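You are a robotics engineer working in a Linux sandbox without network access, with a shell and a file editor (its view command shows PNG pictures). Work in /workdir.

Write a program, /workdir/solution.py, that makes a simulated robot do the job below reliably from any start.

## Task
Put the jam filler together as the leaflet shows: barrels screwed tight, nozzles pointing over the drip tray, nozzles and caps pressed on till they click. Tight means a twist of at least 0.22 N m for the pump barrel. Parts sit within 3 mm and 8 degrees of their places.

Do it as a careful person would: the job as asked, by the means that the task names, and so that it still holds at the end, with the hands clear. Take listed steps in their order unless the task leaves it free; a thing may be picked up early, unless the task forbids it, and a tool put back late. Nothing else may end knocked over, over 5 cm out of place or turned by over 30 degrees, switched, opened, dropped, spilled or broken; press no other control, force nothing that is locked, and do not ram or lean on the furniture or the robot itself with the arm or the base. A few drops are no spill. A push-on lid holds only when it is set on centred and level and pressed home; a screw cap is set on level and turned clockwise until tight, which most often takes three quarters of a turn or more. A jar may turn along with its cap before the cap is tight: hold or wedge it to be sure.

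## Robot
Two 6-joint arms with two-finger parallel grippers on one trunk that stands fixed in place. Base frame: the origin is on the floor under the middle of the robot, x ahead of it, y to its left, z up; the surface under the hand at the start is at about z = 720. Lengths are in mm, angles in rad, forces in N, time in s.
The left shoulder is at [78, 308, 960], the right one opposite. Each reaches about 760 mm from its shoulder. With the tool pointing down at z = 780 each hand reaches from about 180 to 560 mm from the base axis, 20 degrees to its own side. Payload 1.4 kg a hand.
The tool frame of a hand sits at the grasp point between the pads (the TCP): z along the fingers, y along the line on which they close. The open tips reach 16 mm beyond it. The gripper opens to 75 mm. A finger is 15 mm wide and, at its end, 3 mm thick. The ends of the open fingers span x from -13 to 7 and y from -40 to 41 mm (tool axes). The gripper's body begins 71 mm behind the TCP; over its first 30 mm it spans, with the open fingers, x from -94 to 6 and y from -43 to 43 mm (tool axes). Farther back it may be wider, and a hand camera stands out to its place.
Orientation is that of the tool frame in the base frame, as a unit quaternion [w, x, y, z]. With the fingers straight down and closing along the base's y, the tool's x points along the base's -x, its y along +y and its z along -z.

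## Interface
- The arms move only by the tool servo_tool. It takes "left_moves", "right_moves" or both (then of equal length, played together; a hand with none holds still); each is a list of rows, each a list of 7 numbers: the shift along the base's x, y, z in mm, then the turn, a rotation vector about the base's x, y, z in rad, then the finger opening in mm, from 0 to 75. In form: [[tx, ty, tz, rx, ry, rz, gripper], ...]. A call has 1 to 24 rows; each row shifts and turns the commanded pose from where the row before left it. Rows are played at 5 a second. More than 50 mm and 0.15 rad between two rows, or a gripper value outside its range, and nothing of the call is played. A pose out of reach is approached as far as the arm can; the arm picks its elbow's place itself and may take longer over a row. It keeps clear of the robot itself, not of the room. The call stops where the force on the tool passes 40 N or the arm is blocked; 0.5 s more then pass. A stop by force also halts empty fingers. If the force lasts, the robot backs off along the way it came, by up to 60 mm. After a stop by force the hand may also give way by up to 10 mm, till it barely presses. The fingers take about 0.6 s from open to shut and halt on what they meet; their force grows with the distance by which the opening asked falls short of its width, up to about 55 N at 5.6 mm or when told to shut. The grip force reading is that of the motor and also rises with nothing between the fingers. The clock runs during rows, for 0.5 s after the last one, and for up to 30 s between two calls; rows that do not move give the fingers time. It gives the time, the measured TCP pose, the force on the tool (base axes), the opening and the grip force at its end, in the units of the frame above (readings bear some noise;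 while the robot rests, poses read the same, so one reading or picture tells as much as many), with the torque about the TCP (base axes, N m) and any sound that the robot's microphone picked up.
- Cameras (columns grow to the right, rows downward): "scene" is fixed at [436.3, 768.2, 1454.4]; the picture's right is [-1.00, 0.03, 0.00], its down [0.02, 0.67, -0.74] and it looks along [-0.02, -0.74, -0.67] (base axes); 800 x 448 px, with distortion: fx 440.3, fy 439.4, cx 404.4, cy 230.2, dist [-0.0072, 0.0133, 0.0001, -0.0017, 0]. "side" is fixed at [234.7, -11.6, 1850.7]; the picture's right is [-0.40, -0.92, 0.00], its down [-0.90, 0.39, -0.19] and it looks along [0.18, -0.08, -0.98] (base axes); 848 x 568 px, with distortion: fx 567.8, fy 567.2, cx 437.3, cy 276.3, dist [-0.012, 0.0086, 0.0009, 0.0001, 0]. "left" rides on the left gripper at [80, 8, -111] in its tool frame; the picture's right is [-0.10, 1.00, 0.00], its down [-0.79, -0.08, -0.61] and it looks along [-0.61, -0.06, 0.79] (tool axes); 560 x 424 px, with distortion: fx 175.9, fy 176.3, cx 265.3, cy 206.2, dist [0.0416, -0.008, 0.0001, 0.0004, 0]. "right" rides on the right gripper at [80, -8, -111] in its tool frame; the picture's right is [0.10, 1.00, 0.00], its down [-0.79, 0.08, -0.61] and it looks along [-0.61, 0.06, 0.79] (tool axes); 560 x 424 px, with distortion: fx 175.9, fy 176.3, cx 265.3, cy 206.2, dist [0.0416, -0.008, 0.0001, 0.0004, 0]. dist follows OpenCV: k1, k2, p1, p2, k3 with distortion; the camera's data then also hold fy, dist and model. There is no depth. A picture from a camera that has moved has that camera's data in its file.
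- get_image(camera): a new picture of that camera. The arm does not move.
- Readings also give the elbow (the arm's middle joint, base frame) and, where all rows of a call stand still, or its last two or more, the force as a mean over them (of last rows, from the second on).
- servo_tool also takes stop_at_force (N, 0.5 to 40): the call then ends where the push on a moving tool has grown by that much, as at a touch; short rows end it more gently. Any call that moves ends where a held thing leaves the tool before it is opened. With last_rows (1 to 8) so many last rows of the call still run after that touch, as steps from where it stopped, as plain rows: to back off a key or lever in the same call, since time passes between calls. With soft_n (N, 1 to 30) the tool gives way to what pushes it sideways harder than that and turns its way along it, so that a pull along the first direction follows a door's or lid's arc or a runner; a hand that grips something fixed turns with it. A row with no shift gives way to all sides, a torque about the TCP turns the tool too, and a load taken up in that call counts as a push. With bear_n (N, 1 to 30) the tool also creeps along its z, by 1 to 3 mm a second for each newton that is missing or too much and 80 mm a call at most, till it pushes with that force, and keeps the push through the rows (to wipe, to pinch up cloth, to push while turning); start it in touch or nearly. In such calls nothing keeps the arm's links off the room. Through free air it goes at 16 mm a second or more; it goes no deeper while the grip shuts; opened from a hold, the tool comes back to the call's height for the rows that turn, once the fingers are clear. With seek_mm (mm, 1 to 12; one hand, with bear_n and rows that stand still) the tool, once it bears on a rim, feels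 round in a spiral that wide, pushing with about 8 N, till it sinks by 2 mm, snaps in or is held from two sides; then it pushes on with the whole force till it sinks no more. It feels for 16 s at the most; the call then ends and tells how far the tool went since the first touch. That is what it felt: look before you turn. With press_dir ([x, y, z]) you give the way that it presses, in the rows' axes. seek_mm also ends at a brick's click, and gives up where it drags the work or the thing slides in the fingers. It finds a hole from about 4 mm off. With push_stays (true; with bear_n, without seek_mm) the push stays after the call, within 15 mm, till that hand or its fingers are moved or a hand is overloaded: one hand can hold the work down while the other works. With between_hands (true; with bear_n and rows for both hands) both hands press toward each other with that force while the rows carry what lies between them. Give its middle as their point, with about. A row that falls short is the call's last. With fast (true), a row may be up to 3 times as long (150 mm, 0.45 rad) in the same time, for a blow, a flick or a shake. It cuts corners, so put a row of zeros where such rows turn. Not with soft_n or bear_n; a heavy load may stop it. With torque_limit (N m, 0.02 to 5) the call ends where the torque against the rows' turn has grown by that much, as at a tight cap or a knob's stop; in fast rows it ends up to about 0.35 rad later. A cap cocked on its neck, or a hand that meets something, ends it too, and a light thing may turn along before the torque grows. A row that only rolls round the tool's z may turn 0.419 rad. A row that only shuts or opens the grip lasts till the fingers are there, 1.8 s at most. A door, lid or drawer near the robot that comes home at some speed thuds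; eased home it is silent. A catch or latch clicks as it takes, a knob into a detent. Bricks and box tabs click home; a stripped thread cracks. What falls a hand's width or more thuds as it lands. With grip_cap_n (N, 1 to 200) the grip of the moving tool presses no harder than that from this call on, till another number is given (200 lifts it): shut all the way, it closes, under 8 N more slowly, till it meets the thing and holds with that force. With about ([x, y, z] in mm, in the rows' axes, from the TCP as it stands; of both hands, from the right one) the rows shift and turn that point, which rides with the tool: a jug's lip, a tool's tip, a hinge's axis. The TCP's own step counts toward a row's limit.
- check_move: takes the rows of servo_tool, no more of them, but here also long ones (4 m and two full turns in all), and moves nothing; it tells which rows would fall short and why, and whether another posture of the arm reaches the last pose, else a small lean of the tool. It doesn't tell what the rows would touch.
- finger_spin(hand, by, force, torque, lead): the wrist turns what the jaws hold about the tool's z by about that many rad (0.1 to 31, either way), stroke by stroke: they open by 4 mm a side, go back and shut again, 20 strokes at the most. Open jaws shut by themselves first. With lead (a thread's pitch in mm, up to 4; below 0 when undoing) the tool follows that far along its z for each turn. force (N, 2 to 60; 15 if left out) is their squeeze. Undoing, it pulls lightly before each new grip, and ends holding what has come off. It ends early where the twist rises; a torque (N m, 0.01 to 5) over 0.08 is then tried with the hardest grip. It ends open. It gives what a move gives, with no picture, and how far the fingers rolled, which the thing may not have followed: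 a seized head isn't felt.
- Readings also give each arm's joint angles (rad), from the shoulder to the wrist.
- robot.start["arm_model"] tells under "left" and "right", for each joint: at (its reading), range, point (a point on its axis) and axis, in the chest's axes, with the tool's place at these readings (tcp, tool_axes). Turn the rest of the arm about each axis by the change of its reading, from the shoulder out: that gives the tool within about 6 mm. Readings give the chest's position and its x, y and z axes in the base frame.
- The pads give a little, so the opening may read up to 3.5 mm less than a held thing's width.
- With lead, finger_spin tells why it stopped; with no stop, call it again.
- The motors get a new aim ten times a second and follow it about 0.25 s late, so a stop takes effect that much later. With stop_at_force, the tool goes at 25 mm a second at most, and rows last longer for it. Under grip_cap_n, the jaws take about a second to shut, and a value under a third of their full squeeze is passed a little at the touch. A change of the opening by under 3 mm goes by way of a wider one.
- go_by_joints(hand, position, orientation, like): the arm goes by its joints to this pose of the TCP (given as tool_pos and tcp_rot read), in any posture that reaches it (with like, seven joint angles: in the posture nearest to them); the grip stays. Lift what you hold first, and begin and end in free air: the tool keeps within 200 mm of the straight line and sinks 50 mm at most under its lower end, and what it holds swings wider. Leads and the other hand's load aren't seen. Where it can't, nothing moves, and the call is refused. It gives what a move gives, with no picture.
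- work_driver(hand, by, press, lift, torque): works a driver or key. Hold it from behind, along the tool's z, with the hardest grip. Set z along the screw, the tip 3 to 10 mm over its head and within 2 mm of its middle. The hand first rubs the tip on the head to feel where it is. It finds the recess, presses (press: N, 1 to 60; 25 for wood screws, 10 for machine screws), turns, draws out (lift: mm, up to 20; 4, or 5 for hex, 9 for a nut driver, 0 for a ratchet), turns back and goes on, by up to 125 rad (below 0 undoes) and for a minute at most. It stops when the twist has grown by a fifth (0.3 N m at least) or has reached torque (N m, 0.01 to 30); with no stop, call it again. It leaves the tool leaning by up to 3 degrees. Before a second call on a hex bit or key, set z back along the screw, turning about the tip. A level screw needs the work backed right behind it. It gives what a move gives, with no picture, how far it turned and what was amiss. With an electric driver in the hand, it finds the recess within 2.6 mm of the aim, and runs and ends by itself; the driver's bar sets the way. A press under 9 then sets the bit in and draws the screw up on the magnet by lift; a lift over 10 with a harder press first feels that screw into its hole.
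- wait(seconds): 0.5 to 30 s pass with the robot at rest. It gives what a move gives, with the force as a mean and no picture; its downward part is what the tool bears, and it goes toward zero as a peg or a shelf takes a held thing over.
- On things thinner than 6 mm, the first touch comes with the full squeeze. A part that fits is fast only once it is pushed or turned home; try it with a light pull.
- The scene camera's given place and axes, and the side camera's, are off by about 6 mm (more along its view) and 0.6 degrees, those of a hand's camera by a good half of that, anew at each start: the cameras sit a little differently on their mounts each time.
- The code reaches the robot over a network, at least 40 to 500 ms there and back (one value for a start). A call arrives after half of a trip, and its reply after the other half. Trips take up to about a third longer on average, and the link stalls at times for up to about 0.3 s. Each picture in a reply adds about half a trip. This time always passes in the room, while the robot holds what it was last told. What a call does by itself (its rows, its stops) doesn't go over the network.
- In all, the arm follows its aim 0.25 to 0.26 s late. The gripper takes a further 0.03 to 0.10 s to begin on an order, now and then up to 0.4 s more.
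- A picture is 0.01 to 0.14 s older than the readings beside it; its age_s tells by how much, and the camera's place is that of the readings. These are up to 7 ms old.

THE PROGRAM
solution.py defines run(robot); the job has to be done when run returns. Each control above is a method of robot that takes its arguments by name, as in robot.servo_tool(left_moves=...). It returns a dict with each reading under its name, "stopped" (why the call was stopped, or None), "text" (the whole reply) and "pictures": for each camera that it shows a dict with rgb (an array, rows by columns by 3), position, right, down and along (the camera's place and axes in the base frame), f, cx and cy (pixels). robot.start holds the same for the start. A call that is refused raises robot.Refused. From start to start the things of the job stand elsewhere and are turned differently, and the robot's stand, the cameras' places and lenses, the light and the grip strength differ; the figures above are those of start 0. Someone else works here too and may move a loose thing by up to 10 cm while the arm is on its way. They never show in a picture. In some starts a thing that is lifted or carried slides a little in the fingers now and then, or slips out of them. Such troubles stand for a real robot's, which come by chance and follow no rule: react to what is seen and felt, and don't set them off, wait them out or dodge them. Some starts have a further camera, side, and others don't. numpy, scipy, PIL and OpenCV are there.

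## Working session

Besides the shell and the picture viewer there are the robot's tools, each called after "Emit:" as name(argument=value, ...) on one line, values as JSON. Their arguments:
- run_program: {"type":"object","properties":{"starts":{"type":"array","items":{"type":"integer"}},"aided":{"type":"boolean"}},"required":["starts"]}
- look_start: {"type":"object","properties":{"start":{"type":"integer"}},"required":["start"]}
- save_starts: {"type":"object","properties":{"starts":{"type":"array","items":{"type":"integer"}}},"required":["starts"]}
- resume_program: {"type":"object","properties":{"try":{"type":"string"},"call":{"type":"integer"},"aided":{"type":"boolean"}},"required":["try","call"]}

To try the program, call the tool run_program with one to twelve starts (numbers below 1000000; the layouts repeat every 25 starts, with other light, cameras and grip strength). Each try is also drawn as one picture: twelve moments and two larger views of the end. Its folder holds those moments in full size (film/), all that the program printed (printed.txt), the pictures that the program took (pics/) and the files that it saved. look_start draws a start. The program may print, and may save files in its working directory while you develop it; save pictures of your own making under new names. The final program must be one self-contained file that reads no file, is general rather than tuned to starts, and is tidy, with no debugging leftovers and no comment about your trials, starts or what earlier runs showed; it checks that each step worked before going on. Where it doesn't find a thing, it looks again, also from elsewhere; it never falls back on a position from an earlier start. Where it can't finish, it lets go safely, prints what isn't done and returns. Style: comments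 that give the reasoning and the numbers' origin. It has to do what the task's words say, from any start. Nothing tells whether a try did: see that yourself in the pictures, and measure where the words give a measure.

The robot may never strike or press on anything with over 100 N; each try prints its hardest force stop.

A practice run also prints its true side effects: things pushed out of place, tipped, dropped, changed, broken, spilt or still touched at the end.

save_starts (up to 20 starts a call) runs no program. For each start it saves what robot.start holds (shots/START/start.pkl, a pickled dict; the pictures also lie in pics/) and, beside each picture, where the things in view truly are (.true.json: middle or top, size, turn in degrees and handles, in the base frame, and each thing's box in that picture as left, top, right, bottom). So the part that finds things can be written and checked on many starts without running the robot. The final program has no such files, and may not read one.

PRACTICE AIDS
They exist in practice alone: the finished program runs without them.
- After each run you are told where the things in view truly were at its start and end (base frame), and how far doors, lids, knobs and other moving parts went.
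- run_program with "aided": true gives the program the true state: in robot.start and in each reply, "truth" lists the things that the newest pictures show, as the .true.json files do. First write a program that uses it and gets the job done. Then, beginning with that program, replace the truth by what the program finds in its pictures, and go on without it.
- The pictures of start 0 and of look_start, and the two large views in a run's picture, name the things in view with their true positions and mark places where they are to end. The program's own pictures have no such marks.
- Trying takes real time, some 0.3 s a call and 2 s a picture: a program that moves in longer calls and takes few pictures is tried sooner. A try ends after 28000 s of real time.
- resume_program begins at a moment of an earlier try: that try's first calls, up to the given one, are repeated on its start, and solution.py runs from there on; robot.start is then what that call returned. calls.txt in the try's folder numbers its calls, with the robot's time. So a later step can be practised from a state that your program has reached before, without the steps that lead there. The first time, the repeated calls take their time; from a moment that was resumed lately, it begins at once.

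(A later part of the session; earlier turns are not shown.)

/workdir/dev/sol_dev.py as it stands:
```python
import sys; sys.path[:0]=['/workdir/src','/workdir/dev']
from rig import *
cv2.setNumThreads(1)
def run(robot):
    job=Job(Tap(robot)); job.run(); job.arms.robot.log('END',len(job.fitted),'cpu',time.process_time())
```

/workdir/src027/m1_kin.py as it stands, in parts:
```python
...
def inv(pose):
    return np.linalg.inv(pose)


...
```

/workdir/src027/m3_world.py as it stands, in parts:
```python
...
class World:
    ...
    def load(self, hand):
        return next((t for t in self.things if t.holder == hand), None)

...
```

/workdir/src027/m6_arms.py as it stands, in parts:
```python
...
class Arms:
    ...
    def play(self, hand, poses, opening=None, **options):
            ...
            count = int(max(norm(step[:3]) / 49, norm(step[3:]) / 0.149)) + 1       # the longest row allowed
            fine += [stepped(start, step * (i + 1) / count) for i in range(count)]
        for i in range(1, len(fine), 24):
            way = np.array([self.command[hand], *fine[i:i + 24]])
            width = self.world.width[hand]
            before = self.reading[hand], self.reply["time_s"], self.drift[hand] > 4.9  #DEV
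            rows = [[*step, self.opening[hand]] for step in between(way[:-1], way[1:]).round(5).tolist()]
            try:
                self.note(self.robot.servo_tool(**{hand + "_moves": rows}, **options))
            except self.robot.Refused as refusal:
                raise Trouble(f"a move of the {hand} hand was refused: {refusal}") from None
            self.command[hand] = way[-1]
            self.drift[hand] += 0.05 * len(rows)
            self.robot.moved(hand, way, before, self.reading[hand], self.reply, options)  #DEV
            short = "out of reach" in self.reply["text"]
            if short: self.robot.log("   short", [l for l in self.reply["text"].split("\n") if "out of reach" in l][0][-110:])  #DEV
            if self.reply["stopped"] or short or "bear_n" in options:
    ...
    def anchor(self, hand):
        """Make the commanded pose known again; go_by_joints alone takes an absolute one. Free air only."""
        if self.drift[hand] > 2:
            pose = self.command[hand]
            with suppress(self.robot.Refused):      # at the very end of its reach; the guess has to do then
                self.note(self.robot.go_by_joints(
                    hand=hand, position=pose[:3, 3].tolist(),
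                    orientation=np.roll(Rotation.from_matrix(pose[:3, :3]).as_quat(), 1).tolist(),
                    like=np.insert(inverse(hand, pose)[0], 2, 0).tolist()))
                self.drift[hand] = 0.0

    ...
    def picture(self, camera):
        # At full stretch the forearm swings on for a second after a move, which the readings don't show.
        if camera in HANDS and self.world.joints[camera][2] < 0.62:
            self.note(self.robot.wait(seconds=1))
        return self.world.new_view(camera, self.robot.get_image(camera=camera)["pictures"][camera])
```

```bash
cd /workdir/runs/028_start1020; cat > /workdir/dev/sheet.py <<'E'
import sys,cv2,numpy as np,glob
d,a,b=sys.argv[1],int(sys.argv[2]),int(sys.argv[3]); cols=int(sys.argv[4]) if len(sys.argv)>4 else 4
fs=sorted([f for f in glob.glob(f'/workdir/runs/{d}/pics/*.png') if a<=int(f.split('/')[-1].split('_')[0])<=b and 'scene' not in f],key=lambda f:int(f.split('/')[-1].split('_')[0]))
ims=[]
for f in fs:
    im=cv2.imread(f); im=np.clip(im*(110/im.mean()),0,255).astype(np.uint8); w=1400//cols; im=cv2.resize(im,(w,w*424//560),interpolation=cv2.INTER_AREA); cv2.putText(im,f.split('/')[-1],(3,14),0,.5,(0,255,255),1); ims.append(im)
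while len(ims)%cols: ims.append(ims[0]*0)
cv2.imwrite('/tmp/a.png',np.vstack([np.hstack(ims[i:i+cols]) for i in range(0,len(ims),cols)]))
E
python /workdir/dev/sheet.py 028_start1020 709 801; ls pics | grep png | awk -F_ '$1>=600 && $1<=720' | tr '\n' ' '; cat pics/744_right.json | head -c 600; awk '$1>=625 && $1<=662' calls.txt | tr '\n' ';' | sed 's/servo_tool/S/g; s/get_image/I/g; s/go_by_joints/J/g; s/ s / /g'
```

```text
603_left.png 605_left.png 616_left.png 620_left.png 622_left.png 623_scene.png 626_left.png 630_left.png 633_left.png 637_left.png 640_left.png 646_left.png 649_left.png 652_left.png 653_scene.png 657_left.png 661_left.png 663_left.png 666_left.png 668_left.png 676_left.png 679_right.png 680_scene.png 683_right.png 688_right.png 690_right.png 693_right.png 697_right.png 709_right.png 711_right.png 712_scene.png 716_right.png 720_right.png {"position": [479.2, -98.2, 921.1], "right": [-0.437, 0.8946, -0.0939], "down": [0.19, 0.1938, 0.9625], "along": [0.8792, 0.4027, -0.2546], "f": 175.9, "cx": 265.3, "cy": 206.2, "fy": 176.3, "dist": [0.0416, -0.008, 0.0001, 0.0004, 0], "model": "radial", "age_s": 0.047}625 857.9 S;626 859.2 S;627 861.4 S;628 862.1 S;629 863.0 S;630 864.0 S;631 864.7 J;632 864.8 I;633 870.4 S;634 874.6 S;635 874.6 I;636 874.9 I;637 876.2 S;638 877.6 S;639 877.6 I;640 879.3 S;641 880.3 S;642 881.4 S;643 882.2 J;644 882.2 I;645 885.9 S;646 885.9 I;647 887.1 S;648 888.4 S;649 888.5 I;650 890.2 S;651 891.6 S;652 893.0 S;653 893.0 I;654 894.8 S;655 896.2 S;656 897.5 S;657 899.0 S;658 900.3 S;659 901.7 S;660 904.2 S;661 905.0 S;662 906.1 S;
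```

View /tmp/a.png

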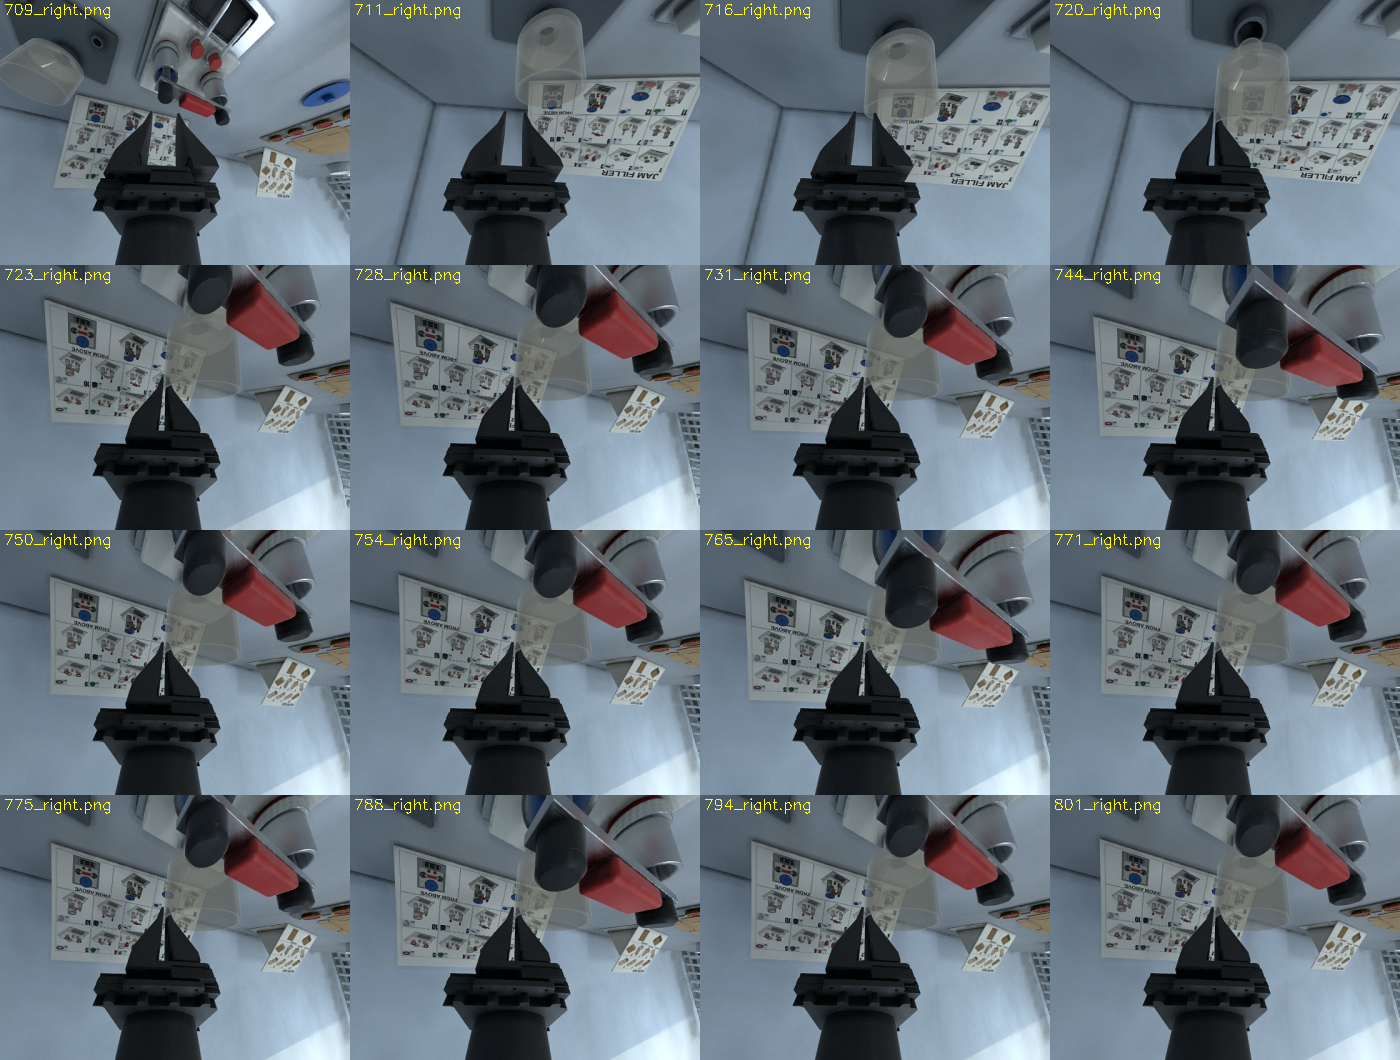

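```bash
cd /workdir/runs/028_start1020; python - <<'E'
import json,glob,numpy as np
for f in sorted(glob.glob('pics/*_right.json'),key=lambda f:int(f[5:].split('_')[0])):
    n=int(f[5:].split('_')[0])
    if 709<=n<=840:
        d=json.load(open(f)); R=np.array([d['right'],d['down'],d['along']]).T
        Rm=np.array([[0.10,1,0],[-.79,.08,-.61],[-.61,.06,.79]]).T
        Rt=R@np.linalg.inv(Rm); p=np.array(d['position'])-Rt@np.array([80,-8,-111])
        print(n,d['position'],'tcp',p.round(1),'z',Rt[:,2].round(2),'x',Rt[:,0].round(2))
E
grep -h -A22 "### 1[45] hopper" /workdir/runs/027_start179/log.txt | grep -v '^[0-9]*      \.' | cut -c1-200; grep -h "### 1[45] hopper" /workdir/runs/02[0347]*/log.txt | cut -c1-120
```

```text
709 [414.3, -111.0, 1010.8] tcp [515.1 -61.4 932.2] z [ 0.31  0.12 -0.95] x [-0.87 -0.36 -0.33]
711 [507.0, -299.1, 927.9] tcp [ 638.4 -294.1  889.1] z [ 0.62 -0.02 -0.79] x [-0.79  0.01 -0.61]
716 [507.2, -299.3, 896.4] tcp [ 639.  -293.3  859. ] z [ 0.62 -0.02 -0.78] x [-0.78  0.   -0.62]
720 [511.2, -301.5, 918.8] tcp [ 643.  -295.4  881.6] z [ 0.63 -0.02 -0.78] x [-0.78 -0.   -0.62]
723 [480.0, -99.2, 956.9] tcp [599.1 -43.1 918.7] z [ 0.58  0.21 -0.79] x [-0.72 -0.31 -0.62]
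728 [482.0, -97.2, 943.0] tcp [601.9 -41.5 906.7] z [ 0.59  0.22 -0.78] x [-0.71 -0.3  -0.63]
731 [477.7, -100.4, 945.3] tcp [596.1 -45.8 902.9] z [ 0.56  0.2  -0.81] x [-0.74 -0.31 -0.59]
744 [479.2, -98.2, 921.1] tcp [598.7 -43.8 881.9] z [ 0.58  0.2  -0.79] x [-0.73 -0.31 -0.61]
750 [477.6, -96.4, 952.0] tcp [595.6 -42.4 907.7] z [ 0.55  0.19 -0.81] x [-0.74 -0.32 -0.58]
754 [477.5, -97.6, 949.5] tcp [595.9 -43.1 907.2] z [ 0.56  0.19 -0.8 ] x [-0.73 -0.32 -0.59]
765 [481.2, -98.2, 924.5] tcp [600.5 -44.4 883.7] z [ 0.58  0.19 -0.8 ] x [-0.73 -0.32 -0.6 ]
771 [479.4, -98.2, 952.0] tcp [597.6 -44.6 907.7] z [ 0.56  0.18 -0.81] x [-0.74 -0.32 -0.58]
775 [477.9, -99.0, 948.1] tcp [596.1 -45.4 904.1] z [ 0.56  0.18 -0.81] x [-0.74 -0.32 -0.58]
788 [481.3, -97.2, 925.4] tcp [600.2 -43.  883.9] z [ 0.57  0.19 -0.8 ] x [-0.73 -0.32 -0.6 ]
794 [479.2, -98.4, 954.5] tcp [597.  -44.7 909.3] z [ 0.55  0.18 -0.82] x [-0.75 -0.33 -0.57]
801 [479.0, -96.9, 952.0] tcp [597.4 -42.7 908.9] z [ 0.56  0.19 -0.81] x [-0.74 -0.32 -0.59]
812 [481.9, -97.5, 939.3] tcp [600.4 -42.5 897.5] z [ 0.56  0.2  -0.8 ] x [-0.74 -0.31 -0.6 ]
823 [427.9, -187.1, 1083.3] tcp [ 544.7 -143.3 1026.4] z [ 0.48  0.14 -0.87] x [-0.82 -0.26 -0.5 ]
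825 [340.8, -157.5, 1035.1] tcp [ 425.5 -119.2  934.4] z [ 0.12  0.03 -0.99] x [-0.93 -0.35 -0.12]
828 [224.0, -327.1, 921.1] tcp [ 335.7 -263.1  873.9] z [ 0.52  0.22 -0.83] x [-0.72 -0.4  -0.56]
835 [236.0, -324.7, 921.3] tcp [ 348.2 -259.1  877.7] z [ 0.54  0.24 -0.81] x [-0.7  -0.4  -0.58]
878 ### 14 hopper right tilt 35 cost 0.9 at [ 647.9 -276.1  726.7] lean 1 
884     home 2 [[1.8, -0.6, 1.4]] [ 3.  -0.4 -1.8] q3 1.01
886     home 1 [[-0.7, 0.6, -0.2]] [ 2.4  0.  -1.9] q3 1.02
889    out of rack [ 1.3  0.8 -2.4] 0.91/17 [ 0.1  2.3 -1.2 -0.4  0.3  1.2]
892   brought t1409 off[-5.2 -6.5] z77.6 lean[1.3 0.7] part 70/0.71 filler 0.59/182 L0 F[2.1, 0.8, -1.0] w3.6  | d[ 1.2 -2.4] z77 tilt1
896     home 3 [[1.9, 0.0, 0.6]] [5.2 2.5 3.2] q3 0.91
900     home 3 [[-0.1, 0.8, 1.4]] [3.2 4.2 2.9] q3 0.94
901   by hand t1419 off[-0.1  0.1] z66.8 lean[-0.  -0.1] part 66/0.79 filler 0.61/174 L0 F[3.0, 1.5, -0.4] w3.6  | d[ 0.6 -2.2] z67 tilt0
715 ### 14 hopper right tilt 20 cost 0.3 at [ 585.6 -316.6  727.3]
623 ### 14 hopper right tilt 50 cost 1.9 at [595.5 -83.2 727.4]
728 ### 14 hopper right tilt 35 cost 1.0 at [ 599.8 -173.   727.6]
620 ### 14 hopper right tilt 50 cost 2.0 at [ 643.2 -120.1  727.3]
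676 ### 14 hopper right tilt 45 cost 1.5 at [ 631.9 -183.3  727.1]
729 ### 14 hopper left tilt 35 cost 0.9 at [431.  673.5 720. ]
684 ### 14 hopper right tilt 30 cost 0.7 at [ 601.9 -267.4  727.4]
682 ### 14 hopper right tilt 35 cost 0.9 at [ 645.8 -282.4  727.3]
614 ### 14 hopper right tilt 35 cost 1.0 at [ 652.7 -263.1  727.1]
566 ### 14 hopper right tilt 35 cost 1.0 at [ 618.2 -239.1  727.5]
738 ### 14 hopper right tilt 20 cost 0.3 at [ 569.1 -270.5  727.7]
572 ### 14 hopper left tilt 45 cost 1.5 at [578.5 -72.5 727.6]
616 ### 14 hopper right tilt 45 cost 1.5 at [ 634.9 -171.3  727.7]
594 ### 14 hopper right tilt 50 cost 1.9 at [ 648.8 -132.1  727.8]
678 ### 14 hopper right tilt 50 cost 2.0 at [ 670.8 -161.7  727.4]
638 ### 14 hopper right tilt 35 cost 0.9 at [ 649.7 -279.   727.1]
686 ### 14 hopper right tilt 35 cost 0.9 at [ 646.7 -223.3  727.9]
878 ### 14 hopper right tilt 35 cost 0.9 at [ 647.9 -276.1  726.7] lean 1 
818 ### 14 hopper right tilt 45 cost 1.5 at [ 628.4 -174.3  727.5] lean 0 
```

```bash
cd /workdir; python dev/sheet.py 028_start1020 812 869 4; sed -n 1,200p src/m2_shapes.py | grep -n -i -A6 "hopper" | head -80
```

```text
167:HOPPER_SOCKET = (72.0, 0.0)
168:# The rack has its origin under the hopper.
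169-NOZZLE_HOLDERS = ((-75.0, 55.0), (-75.0, -55.0))
170-
171-
172-def part_shapes():
173-    shapes = {}
174-
--
179:                                 ((HOPPER_SOCKET,), 22.3, 17, 64)):
180-        for at in places:
181-            s.tube(STEEL, r, 44, top, bore, at, "top side", trust=0.25)
182-            s.rim(LIGHT, bore, top, out=-1, at=at, crease=0.7, sink=0.65)
183-    for y in (-60, 60):
184-        s.box(LIGHT, (-106, -71), (y - 3, y + 3), (14, 16.8), "top", trust=0.6)
185-    for x in (-118.5, -59):
```

View /tmp/a.png

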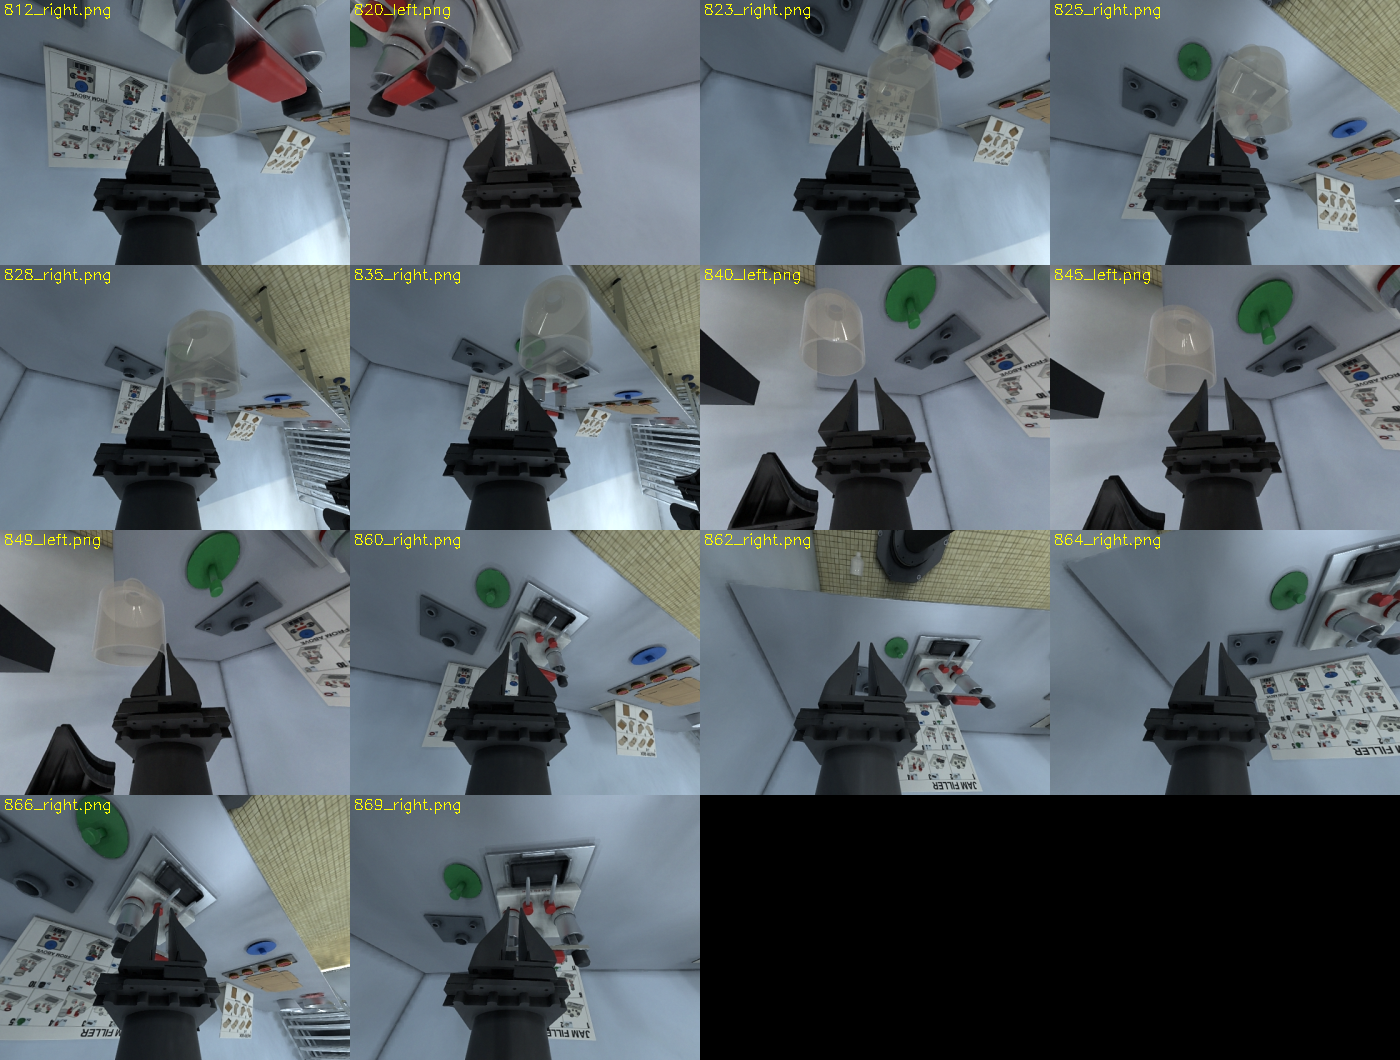

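```bash
cd /workdir; cp solution.py built028.py; cp dev/sol_dev.py solution.py; cat dev/rig.py
```

```text
"""dev helpers for running on the robot: call log, checkpoints, truth"""
from util import *
from m8_job import *
import os,json
class Tap:
    def __init__(s,robot,n0=0):
        s.r=robot; s.start=robot.start; s.Refused=robot.Refused; s.n=n0; s.f=open('calls.pkl','wb'); s.truth=robot.start.get('truth'); s.t=open('log.txt','w',buffering=1)
        pickle.dump(('start',{},s.slim(robot.start)),s.f)
    def slim(s,r):
        r=dict(r); r['pictures']={c:{k:v for k,v in p.items() if k!='rgb'} for c,p in r.get('pictures',{}).items()}; return r
    def __getattr__(s,name):
        def call(**k):
            r=getattr(s.r,name)(**k); s.n+=1; pickle.dump((name,k,s.slim(r)),s.f); s.f.flush()
            if r.get('truth'):
                s.truth=r['truth']
            if r.get('stopped') and 'torque grew' not in r['stopped']: s.log('   stop',r['stopped'][:90])
            if r.get('heard','snap')!='snap': s.log('   heard',r['heard'])
            return r
        return call
    def moved(s,h,way,before,read,r,opt):
        with open('moves.pkl','ab') as f: pickle.dump((s.n,h,way,before,read,r['time_s'],r[h+'_ft_force'],r['stopped'],opt,r[h+'_width']),f)
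    def checkpoint(s,job,name,**extra):
        A=job.arms; A.robot=None; A.__dict__.pop('view',None); rp=A.reply; A.reply=s.slim(rp); A.world.__dict__.pop('last',None)
        pickle.dump((job,s.n,extra),open(f'cp_{name}.pkl','wb')); A.robot=s; A.reply=rp; s.log('== cp',name)
    def keep(s,w,views,kind,core=None):
        import copy
        if os.getcwd().startswith('/tmp/rp'): return
        last=w.__dict__.pop('last',None); K=[(v,v.maps,v.image) for v in views]
        for v in views: v.maps={}; v.image=v.image.astype(np.float16)
        pickle.dump((w,views,s.truth,kind,core),open(f'hunt_{s.n}_{kind}_{int(core is not None)}.pkl','wb'))
        for v,m,i in K: v.maps,v.image=m,i
    def true(s,kind,T):
        mid=apply(T,SHAPES[kind].ball[0]); C=[t for t in s.truth or [] if NAME.get(t['name'])==kind and norm(np.array(t['centre'])-mid)<30]
        if not C: return ''
        t=min(C,key=lambda t:norm(np.array(t['centre'])-mid)); return f"d{(np.array(t['centre'])-mid)[:2]} z{t['foot_top_z'][0]-720:.0f} tilt{t['tilt']}"
    def trouble(s,t,kind):
        s.log('TROUBLE',t,[(x['centre'],x['foot_top_z'],x['tilt']) for x in s.truth or [] if NAME.get(x['name'])==kind])
    def log(s,*a): print(s.n,*a,file=s.t)
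def sounds(r):
    import re
    return [l[:110].replace('the commanded pose is now the measured one','').replace('tool went since the first touch','went') for l in r['text'].split('\n') if not re.match(r'(time_s|left|right|chest|truth|stopped)',l) and l.strip()]
def restore(robot,path):
    job,n,extra=pickle.load(open(path,'rb')); job.arms.robot=Tap(robot,n)
    for t in job.world.things: t.shape=SHAPES[t.kind]
    return job,extra
LOOSE=[8,8,.3,.003,.003,.08]
def truth_init(A):
    w=A.world; R=A.robot
    for h in HANDS: A.follow(h,[inverse(h,shift(0,0,0)@park_pose(h))[0]])
    V=[]; tr={}
    for t in R.start['truth']: tr[t['name'],tuple(t['centre'])]=t
    for c in ('scene','side'):
        if c in R.start['pictures']:
            V.append(A.picture(c))
            for t in R.truth: tr[t['name'],tuple(t['centre'])]=t
    T=candidates(w,V,'base',(400,650,-200,250),1)[0][1]; b=np.round((T[:2,3]-(15,0))/50)*50+(15,0)
    base=w.put(Thing('base',None),None,on_table(*b),[4,4,.3,.002,.002,.02]); w.things.append(Thing('room',np.eye(4),base))
    tp=true_poses(tr.values()); noz=[T for k,T in tp if k=='nozzle']; hop=[T for k,T in tp if k=='hopper']
    Rk=on_table(*hop[0][:2,3],yaw_of(noz[0])); w.put(Thing('rack',None),None,Rk,[2,2,.3,.002,.002,.02])
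    tp=[x for x in tp if x[0]!='nozzle']+[('nozzle',Rk@shift(*a,10)) for a in NOZZLE_HOLDERS]
    for k,T in tp: w.put(Thing(k,None),None,T,[1,1,.3,.003,.003,.02])
    for v in V:
        w.fit(v,spreads=(8,5,3,2,1.3,.9)); w.drop_slot(v)
    for h,p,hd,tl in (('left',(340,330,960),0,-.1),('left',(440,400,925),.35,.15),('left',(450,130,920),-.3,.2),('left',None,0,0),('right',(340,-280,960),0,-.1),('right',(430,-110,935),.35,.15),('right',(420,-340,930),-.3,.1)):
        if p is None: A.park(h); continue
        A.follow(h,[inverse(h,shift(p)@tool(hd,tl))[0]]); s=A.look(h); R.log('survey',h,bool(s))
    return base
def rel_truth(A,kind,near):
    """true pose of the thing of this kind nearest to a point"""
    C=[t for t in A.robot.truth if NAME[t['name']]==kind]
    if not C: return 'not in view'
    t=min(C,key=lambda t:norm(np.array(t['centre'])-near)); return f"c{t['centre']} z{t['foot_top_z']} yaw{t['yaw']} tilt{t['tilt']}"
```

Emit:
run_program(starts=[1003,1020], aided=true)

```text
start 1003: the program ran to its end; ended at 1260 s after 761 calls; force stops 0; side effects: none; picture: runs/029_start1003/film.png
truly, at the start (base frame, mm): drip tray middle [375.0, -329.0, 729.0], turned -62.0 degrees; pump valve middle [594.0, 147.0, 730.0], turned 5.0 degrees; seal ring middle [635.0, 290.0, 724.0], turned 45.0 degrees; piston middle [673.0, -19.0, 769.0], turned 138.0 degrees; pump valve middle [559.0, 318.0, 730.0], turned 148.0 degrees; seal ring middle [493.0, 163.0, 724.0], turned 92.0 degrees; piston middle [374.0, 313.0, 769.0], turned 150.0 degrees; push bar middle [345.0, 7.0, 732.0], turned -84.0 degrees; jam hopper middle [617.0, -246.0, 787.0], turned -99.0 degrees; follower plate middle [417.0, -201.0, 750.0], turned -5.0 degrees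; hopper lid middle [489.0, 433.0, 736.0], turned -47.0 degrees; pump barrel middle [382.0, 213.0, 755.0], turned 78.0 degrees; piston cap middle [378.0, 136.0, 731.0], turned -41.0 degrees; filling nozzle middle [525.0, -176.0, 747.0], turned -99.0 degrees; pump barrel middle [499.0, 261.0, 755.0], turned -12.0 degrees; piston cap middle [338.0, -112.0, 731.0], turned 102.0 degrees
truly, at the end (base frame, mm): drip tray middle [427.0, 0.0, 740.0], turned -90.0 degrees; pump valve middle [515.0, -60.0, 775.0], turned -18.0 degrees; seal ring middle [514.0, -60.0, 769.0], turned 14.0 degrees; piston middle [515.0, -61.0, 836.0], turned 122.0 degrees; pump valve middle [515.0, 59.0, 775.0], turned 116.0 degrees; seal ring middle [515.0, 60.0, 769.0], turned 77.0 degrees; piston middle [516.0, 60.0, 836.0], turned 122.0 degrees; push bar middle [516.0, 0.0, 874.0], turned -91.0 degrees; jam hopper middle [587.0, 0.0, 824.0], turned -89.0 degrees; follower plate middle [588.0, 0.0, 841.0], turned 10.0 degrees; hopper lid middle [586.0, 1.0, 891.0], turned -90.0 degrees; pump barrel middle [515.0, -60.0, 808.0], turned 39.0 degrees; piston cap middle [516.0, 60.0, 881.0], turned -41.0 degrees; filling nozzle middle [448.0, -22.0, 784.0], turned -90.0 degrees; pump barrel middle [515.0, 60.0, 808.0], turned -43.0 degrees; piston cap middle [515.0, -61.0, 881.0], turned 71.0 degrees
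piston: the hopper isn't where it was
bar: the bar slipped out of the fingers

start 1020: the program ran to its end; ended at 2131 s after 1022 calls; force stops 0; side effects: filler barrel0 on the floor; picture: runs/029_start1020/film.png
truly, at the start (base frame, mm): drip tray middle [352.0, -220.0, 729.0], turned -94.0 degrees; pump valve middle [676.0, 3.0, 730.0], turned -127.0 degrees; seal ring middle [483.0, 187.0, 724.0], turned 90.0 degrees; piston middle [679.0, 209.0, 769.0], turned -65.0 degrees; pump valve middle [422.0, 201.0, 730.0], turned 74.0 degrees; seal ring middle [481.0, 280.0, 724.0], turned -157.0 degrees; piston middle [581.0, 307.0, 769.0], turned 39.0 degrees; push bar middle [356.0, 42.0, 732.0], turned -89.0 degrees; jam hopper middle [642.0, -253.0, 787.0], turned -97.0 degrees; follower plate middle [445.0, -166.0, 750.0], turned -89.0 degrees; hopper lid middle [410.0, 432.0, 736.0], turned 130.0 degrees; pump barrel middle [586.0, 213.0, 755.0], turned -170.0 degrees; piston cap middle [362.0, -68.0, 731.0], turned -16.0 degrees; filling nozzle middle [548.0, -185.0, 747.0], turned -97.0 degrees; pump barrel middle [691.0, 338.0, 755.0], turned -108.0 degrees; piston cap middle [358.0, -111.0, 731.0], turned -98.0 degrees
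truly, at the end (base frame, mm): drip tray middle [428.0, 2.0, 740.0], turned -91.0 degrees; pump valve middle [515.0, -58.0, 775.0], turned -128.0 degrees; seal ring middle [514.0, -58.0, 769.0], turned 67.0 degrees; piston middle [679.0, 209.0, 769.0], turned -65.0 degrees; pump valve middle [516.0, 61.0, 775.0], turned -39.0 degrees; seal ring middle [518.0, 61.0, 769.0], turned 180.0 degrees; piston middle [581.0, 307.0, 769.0], turned 39.0 degrees; push bar middle [356.0, 42.0, 732.0], turned -89.0 degrees; jam hopper middle [642.0, -253.0, 787.0], turned -97.0 degrees; follower plate middle [445.0, -166.0, 750.0], turned -89.0 degrees; hopper lid middle [410.0, 432.0, 736.0], turned 130.0 degrees; pump barrel middle [-357.0, 539.0, 23.0], turned 169.0 degrees; piston cap middle [362.0, -68.0, 731.0], turned -16.0 degrees; filling nozzle middle [449.0, -19.0, 784.0], turned -91.0 degrees; pump barrel middle [517.0, 62.0, 808.0], turned -143.0 degrees; piston cap middle [358.0, -111.0, 731.0], turned -98.0 degrees
valve: the left hand can't reach there
valve: the valve doesn't sit in its place
barrel: the left hand can't reach there
barrel: the barrel doesn't go in
barrel: the barrel slipped out of the fingers
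barrel: the barrel isn't to be seen
barrel: the barrel isn't where it was
barrel: the barrel isn't where it was
barrel: the barrel isn't where it was
barrel: the barrel wasn't gripped as meant
barrel: the barrel wasn't gripped as meant
barrel: the barrel isn't where it was
barrel: the barrel isn't where it was
Not done: barrel, piston, piston, bar, cap, cap, hopper, follower, lid
```

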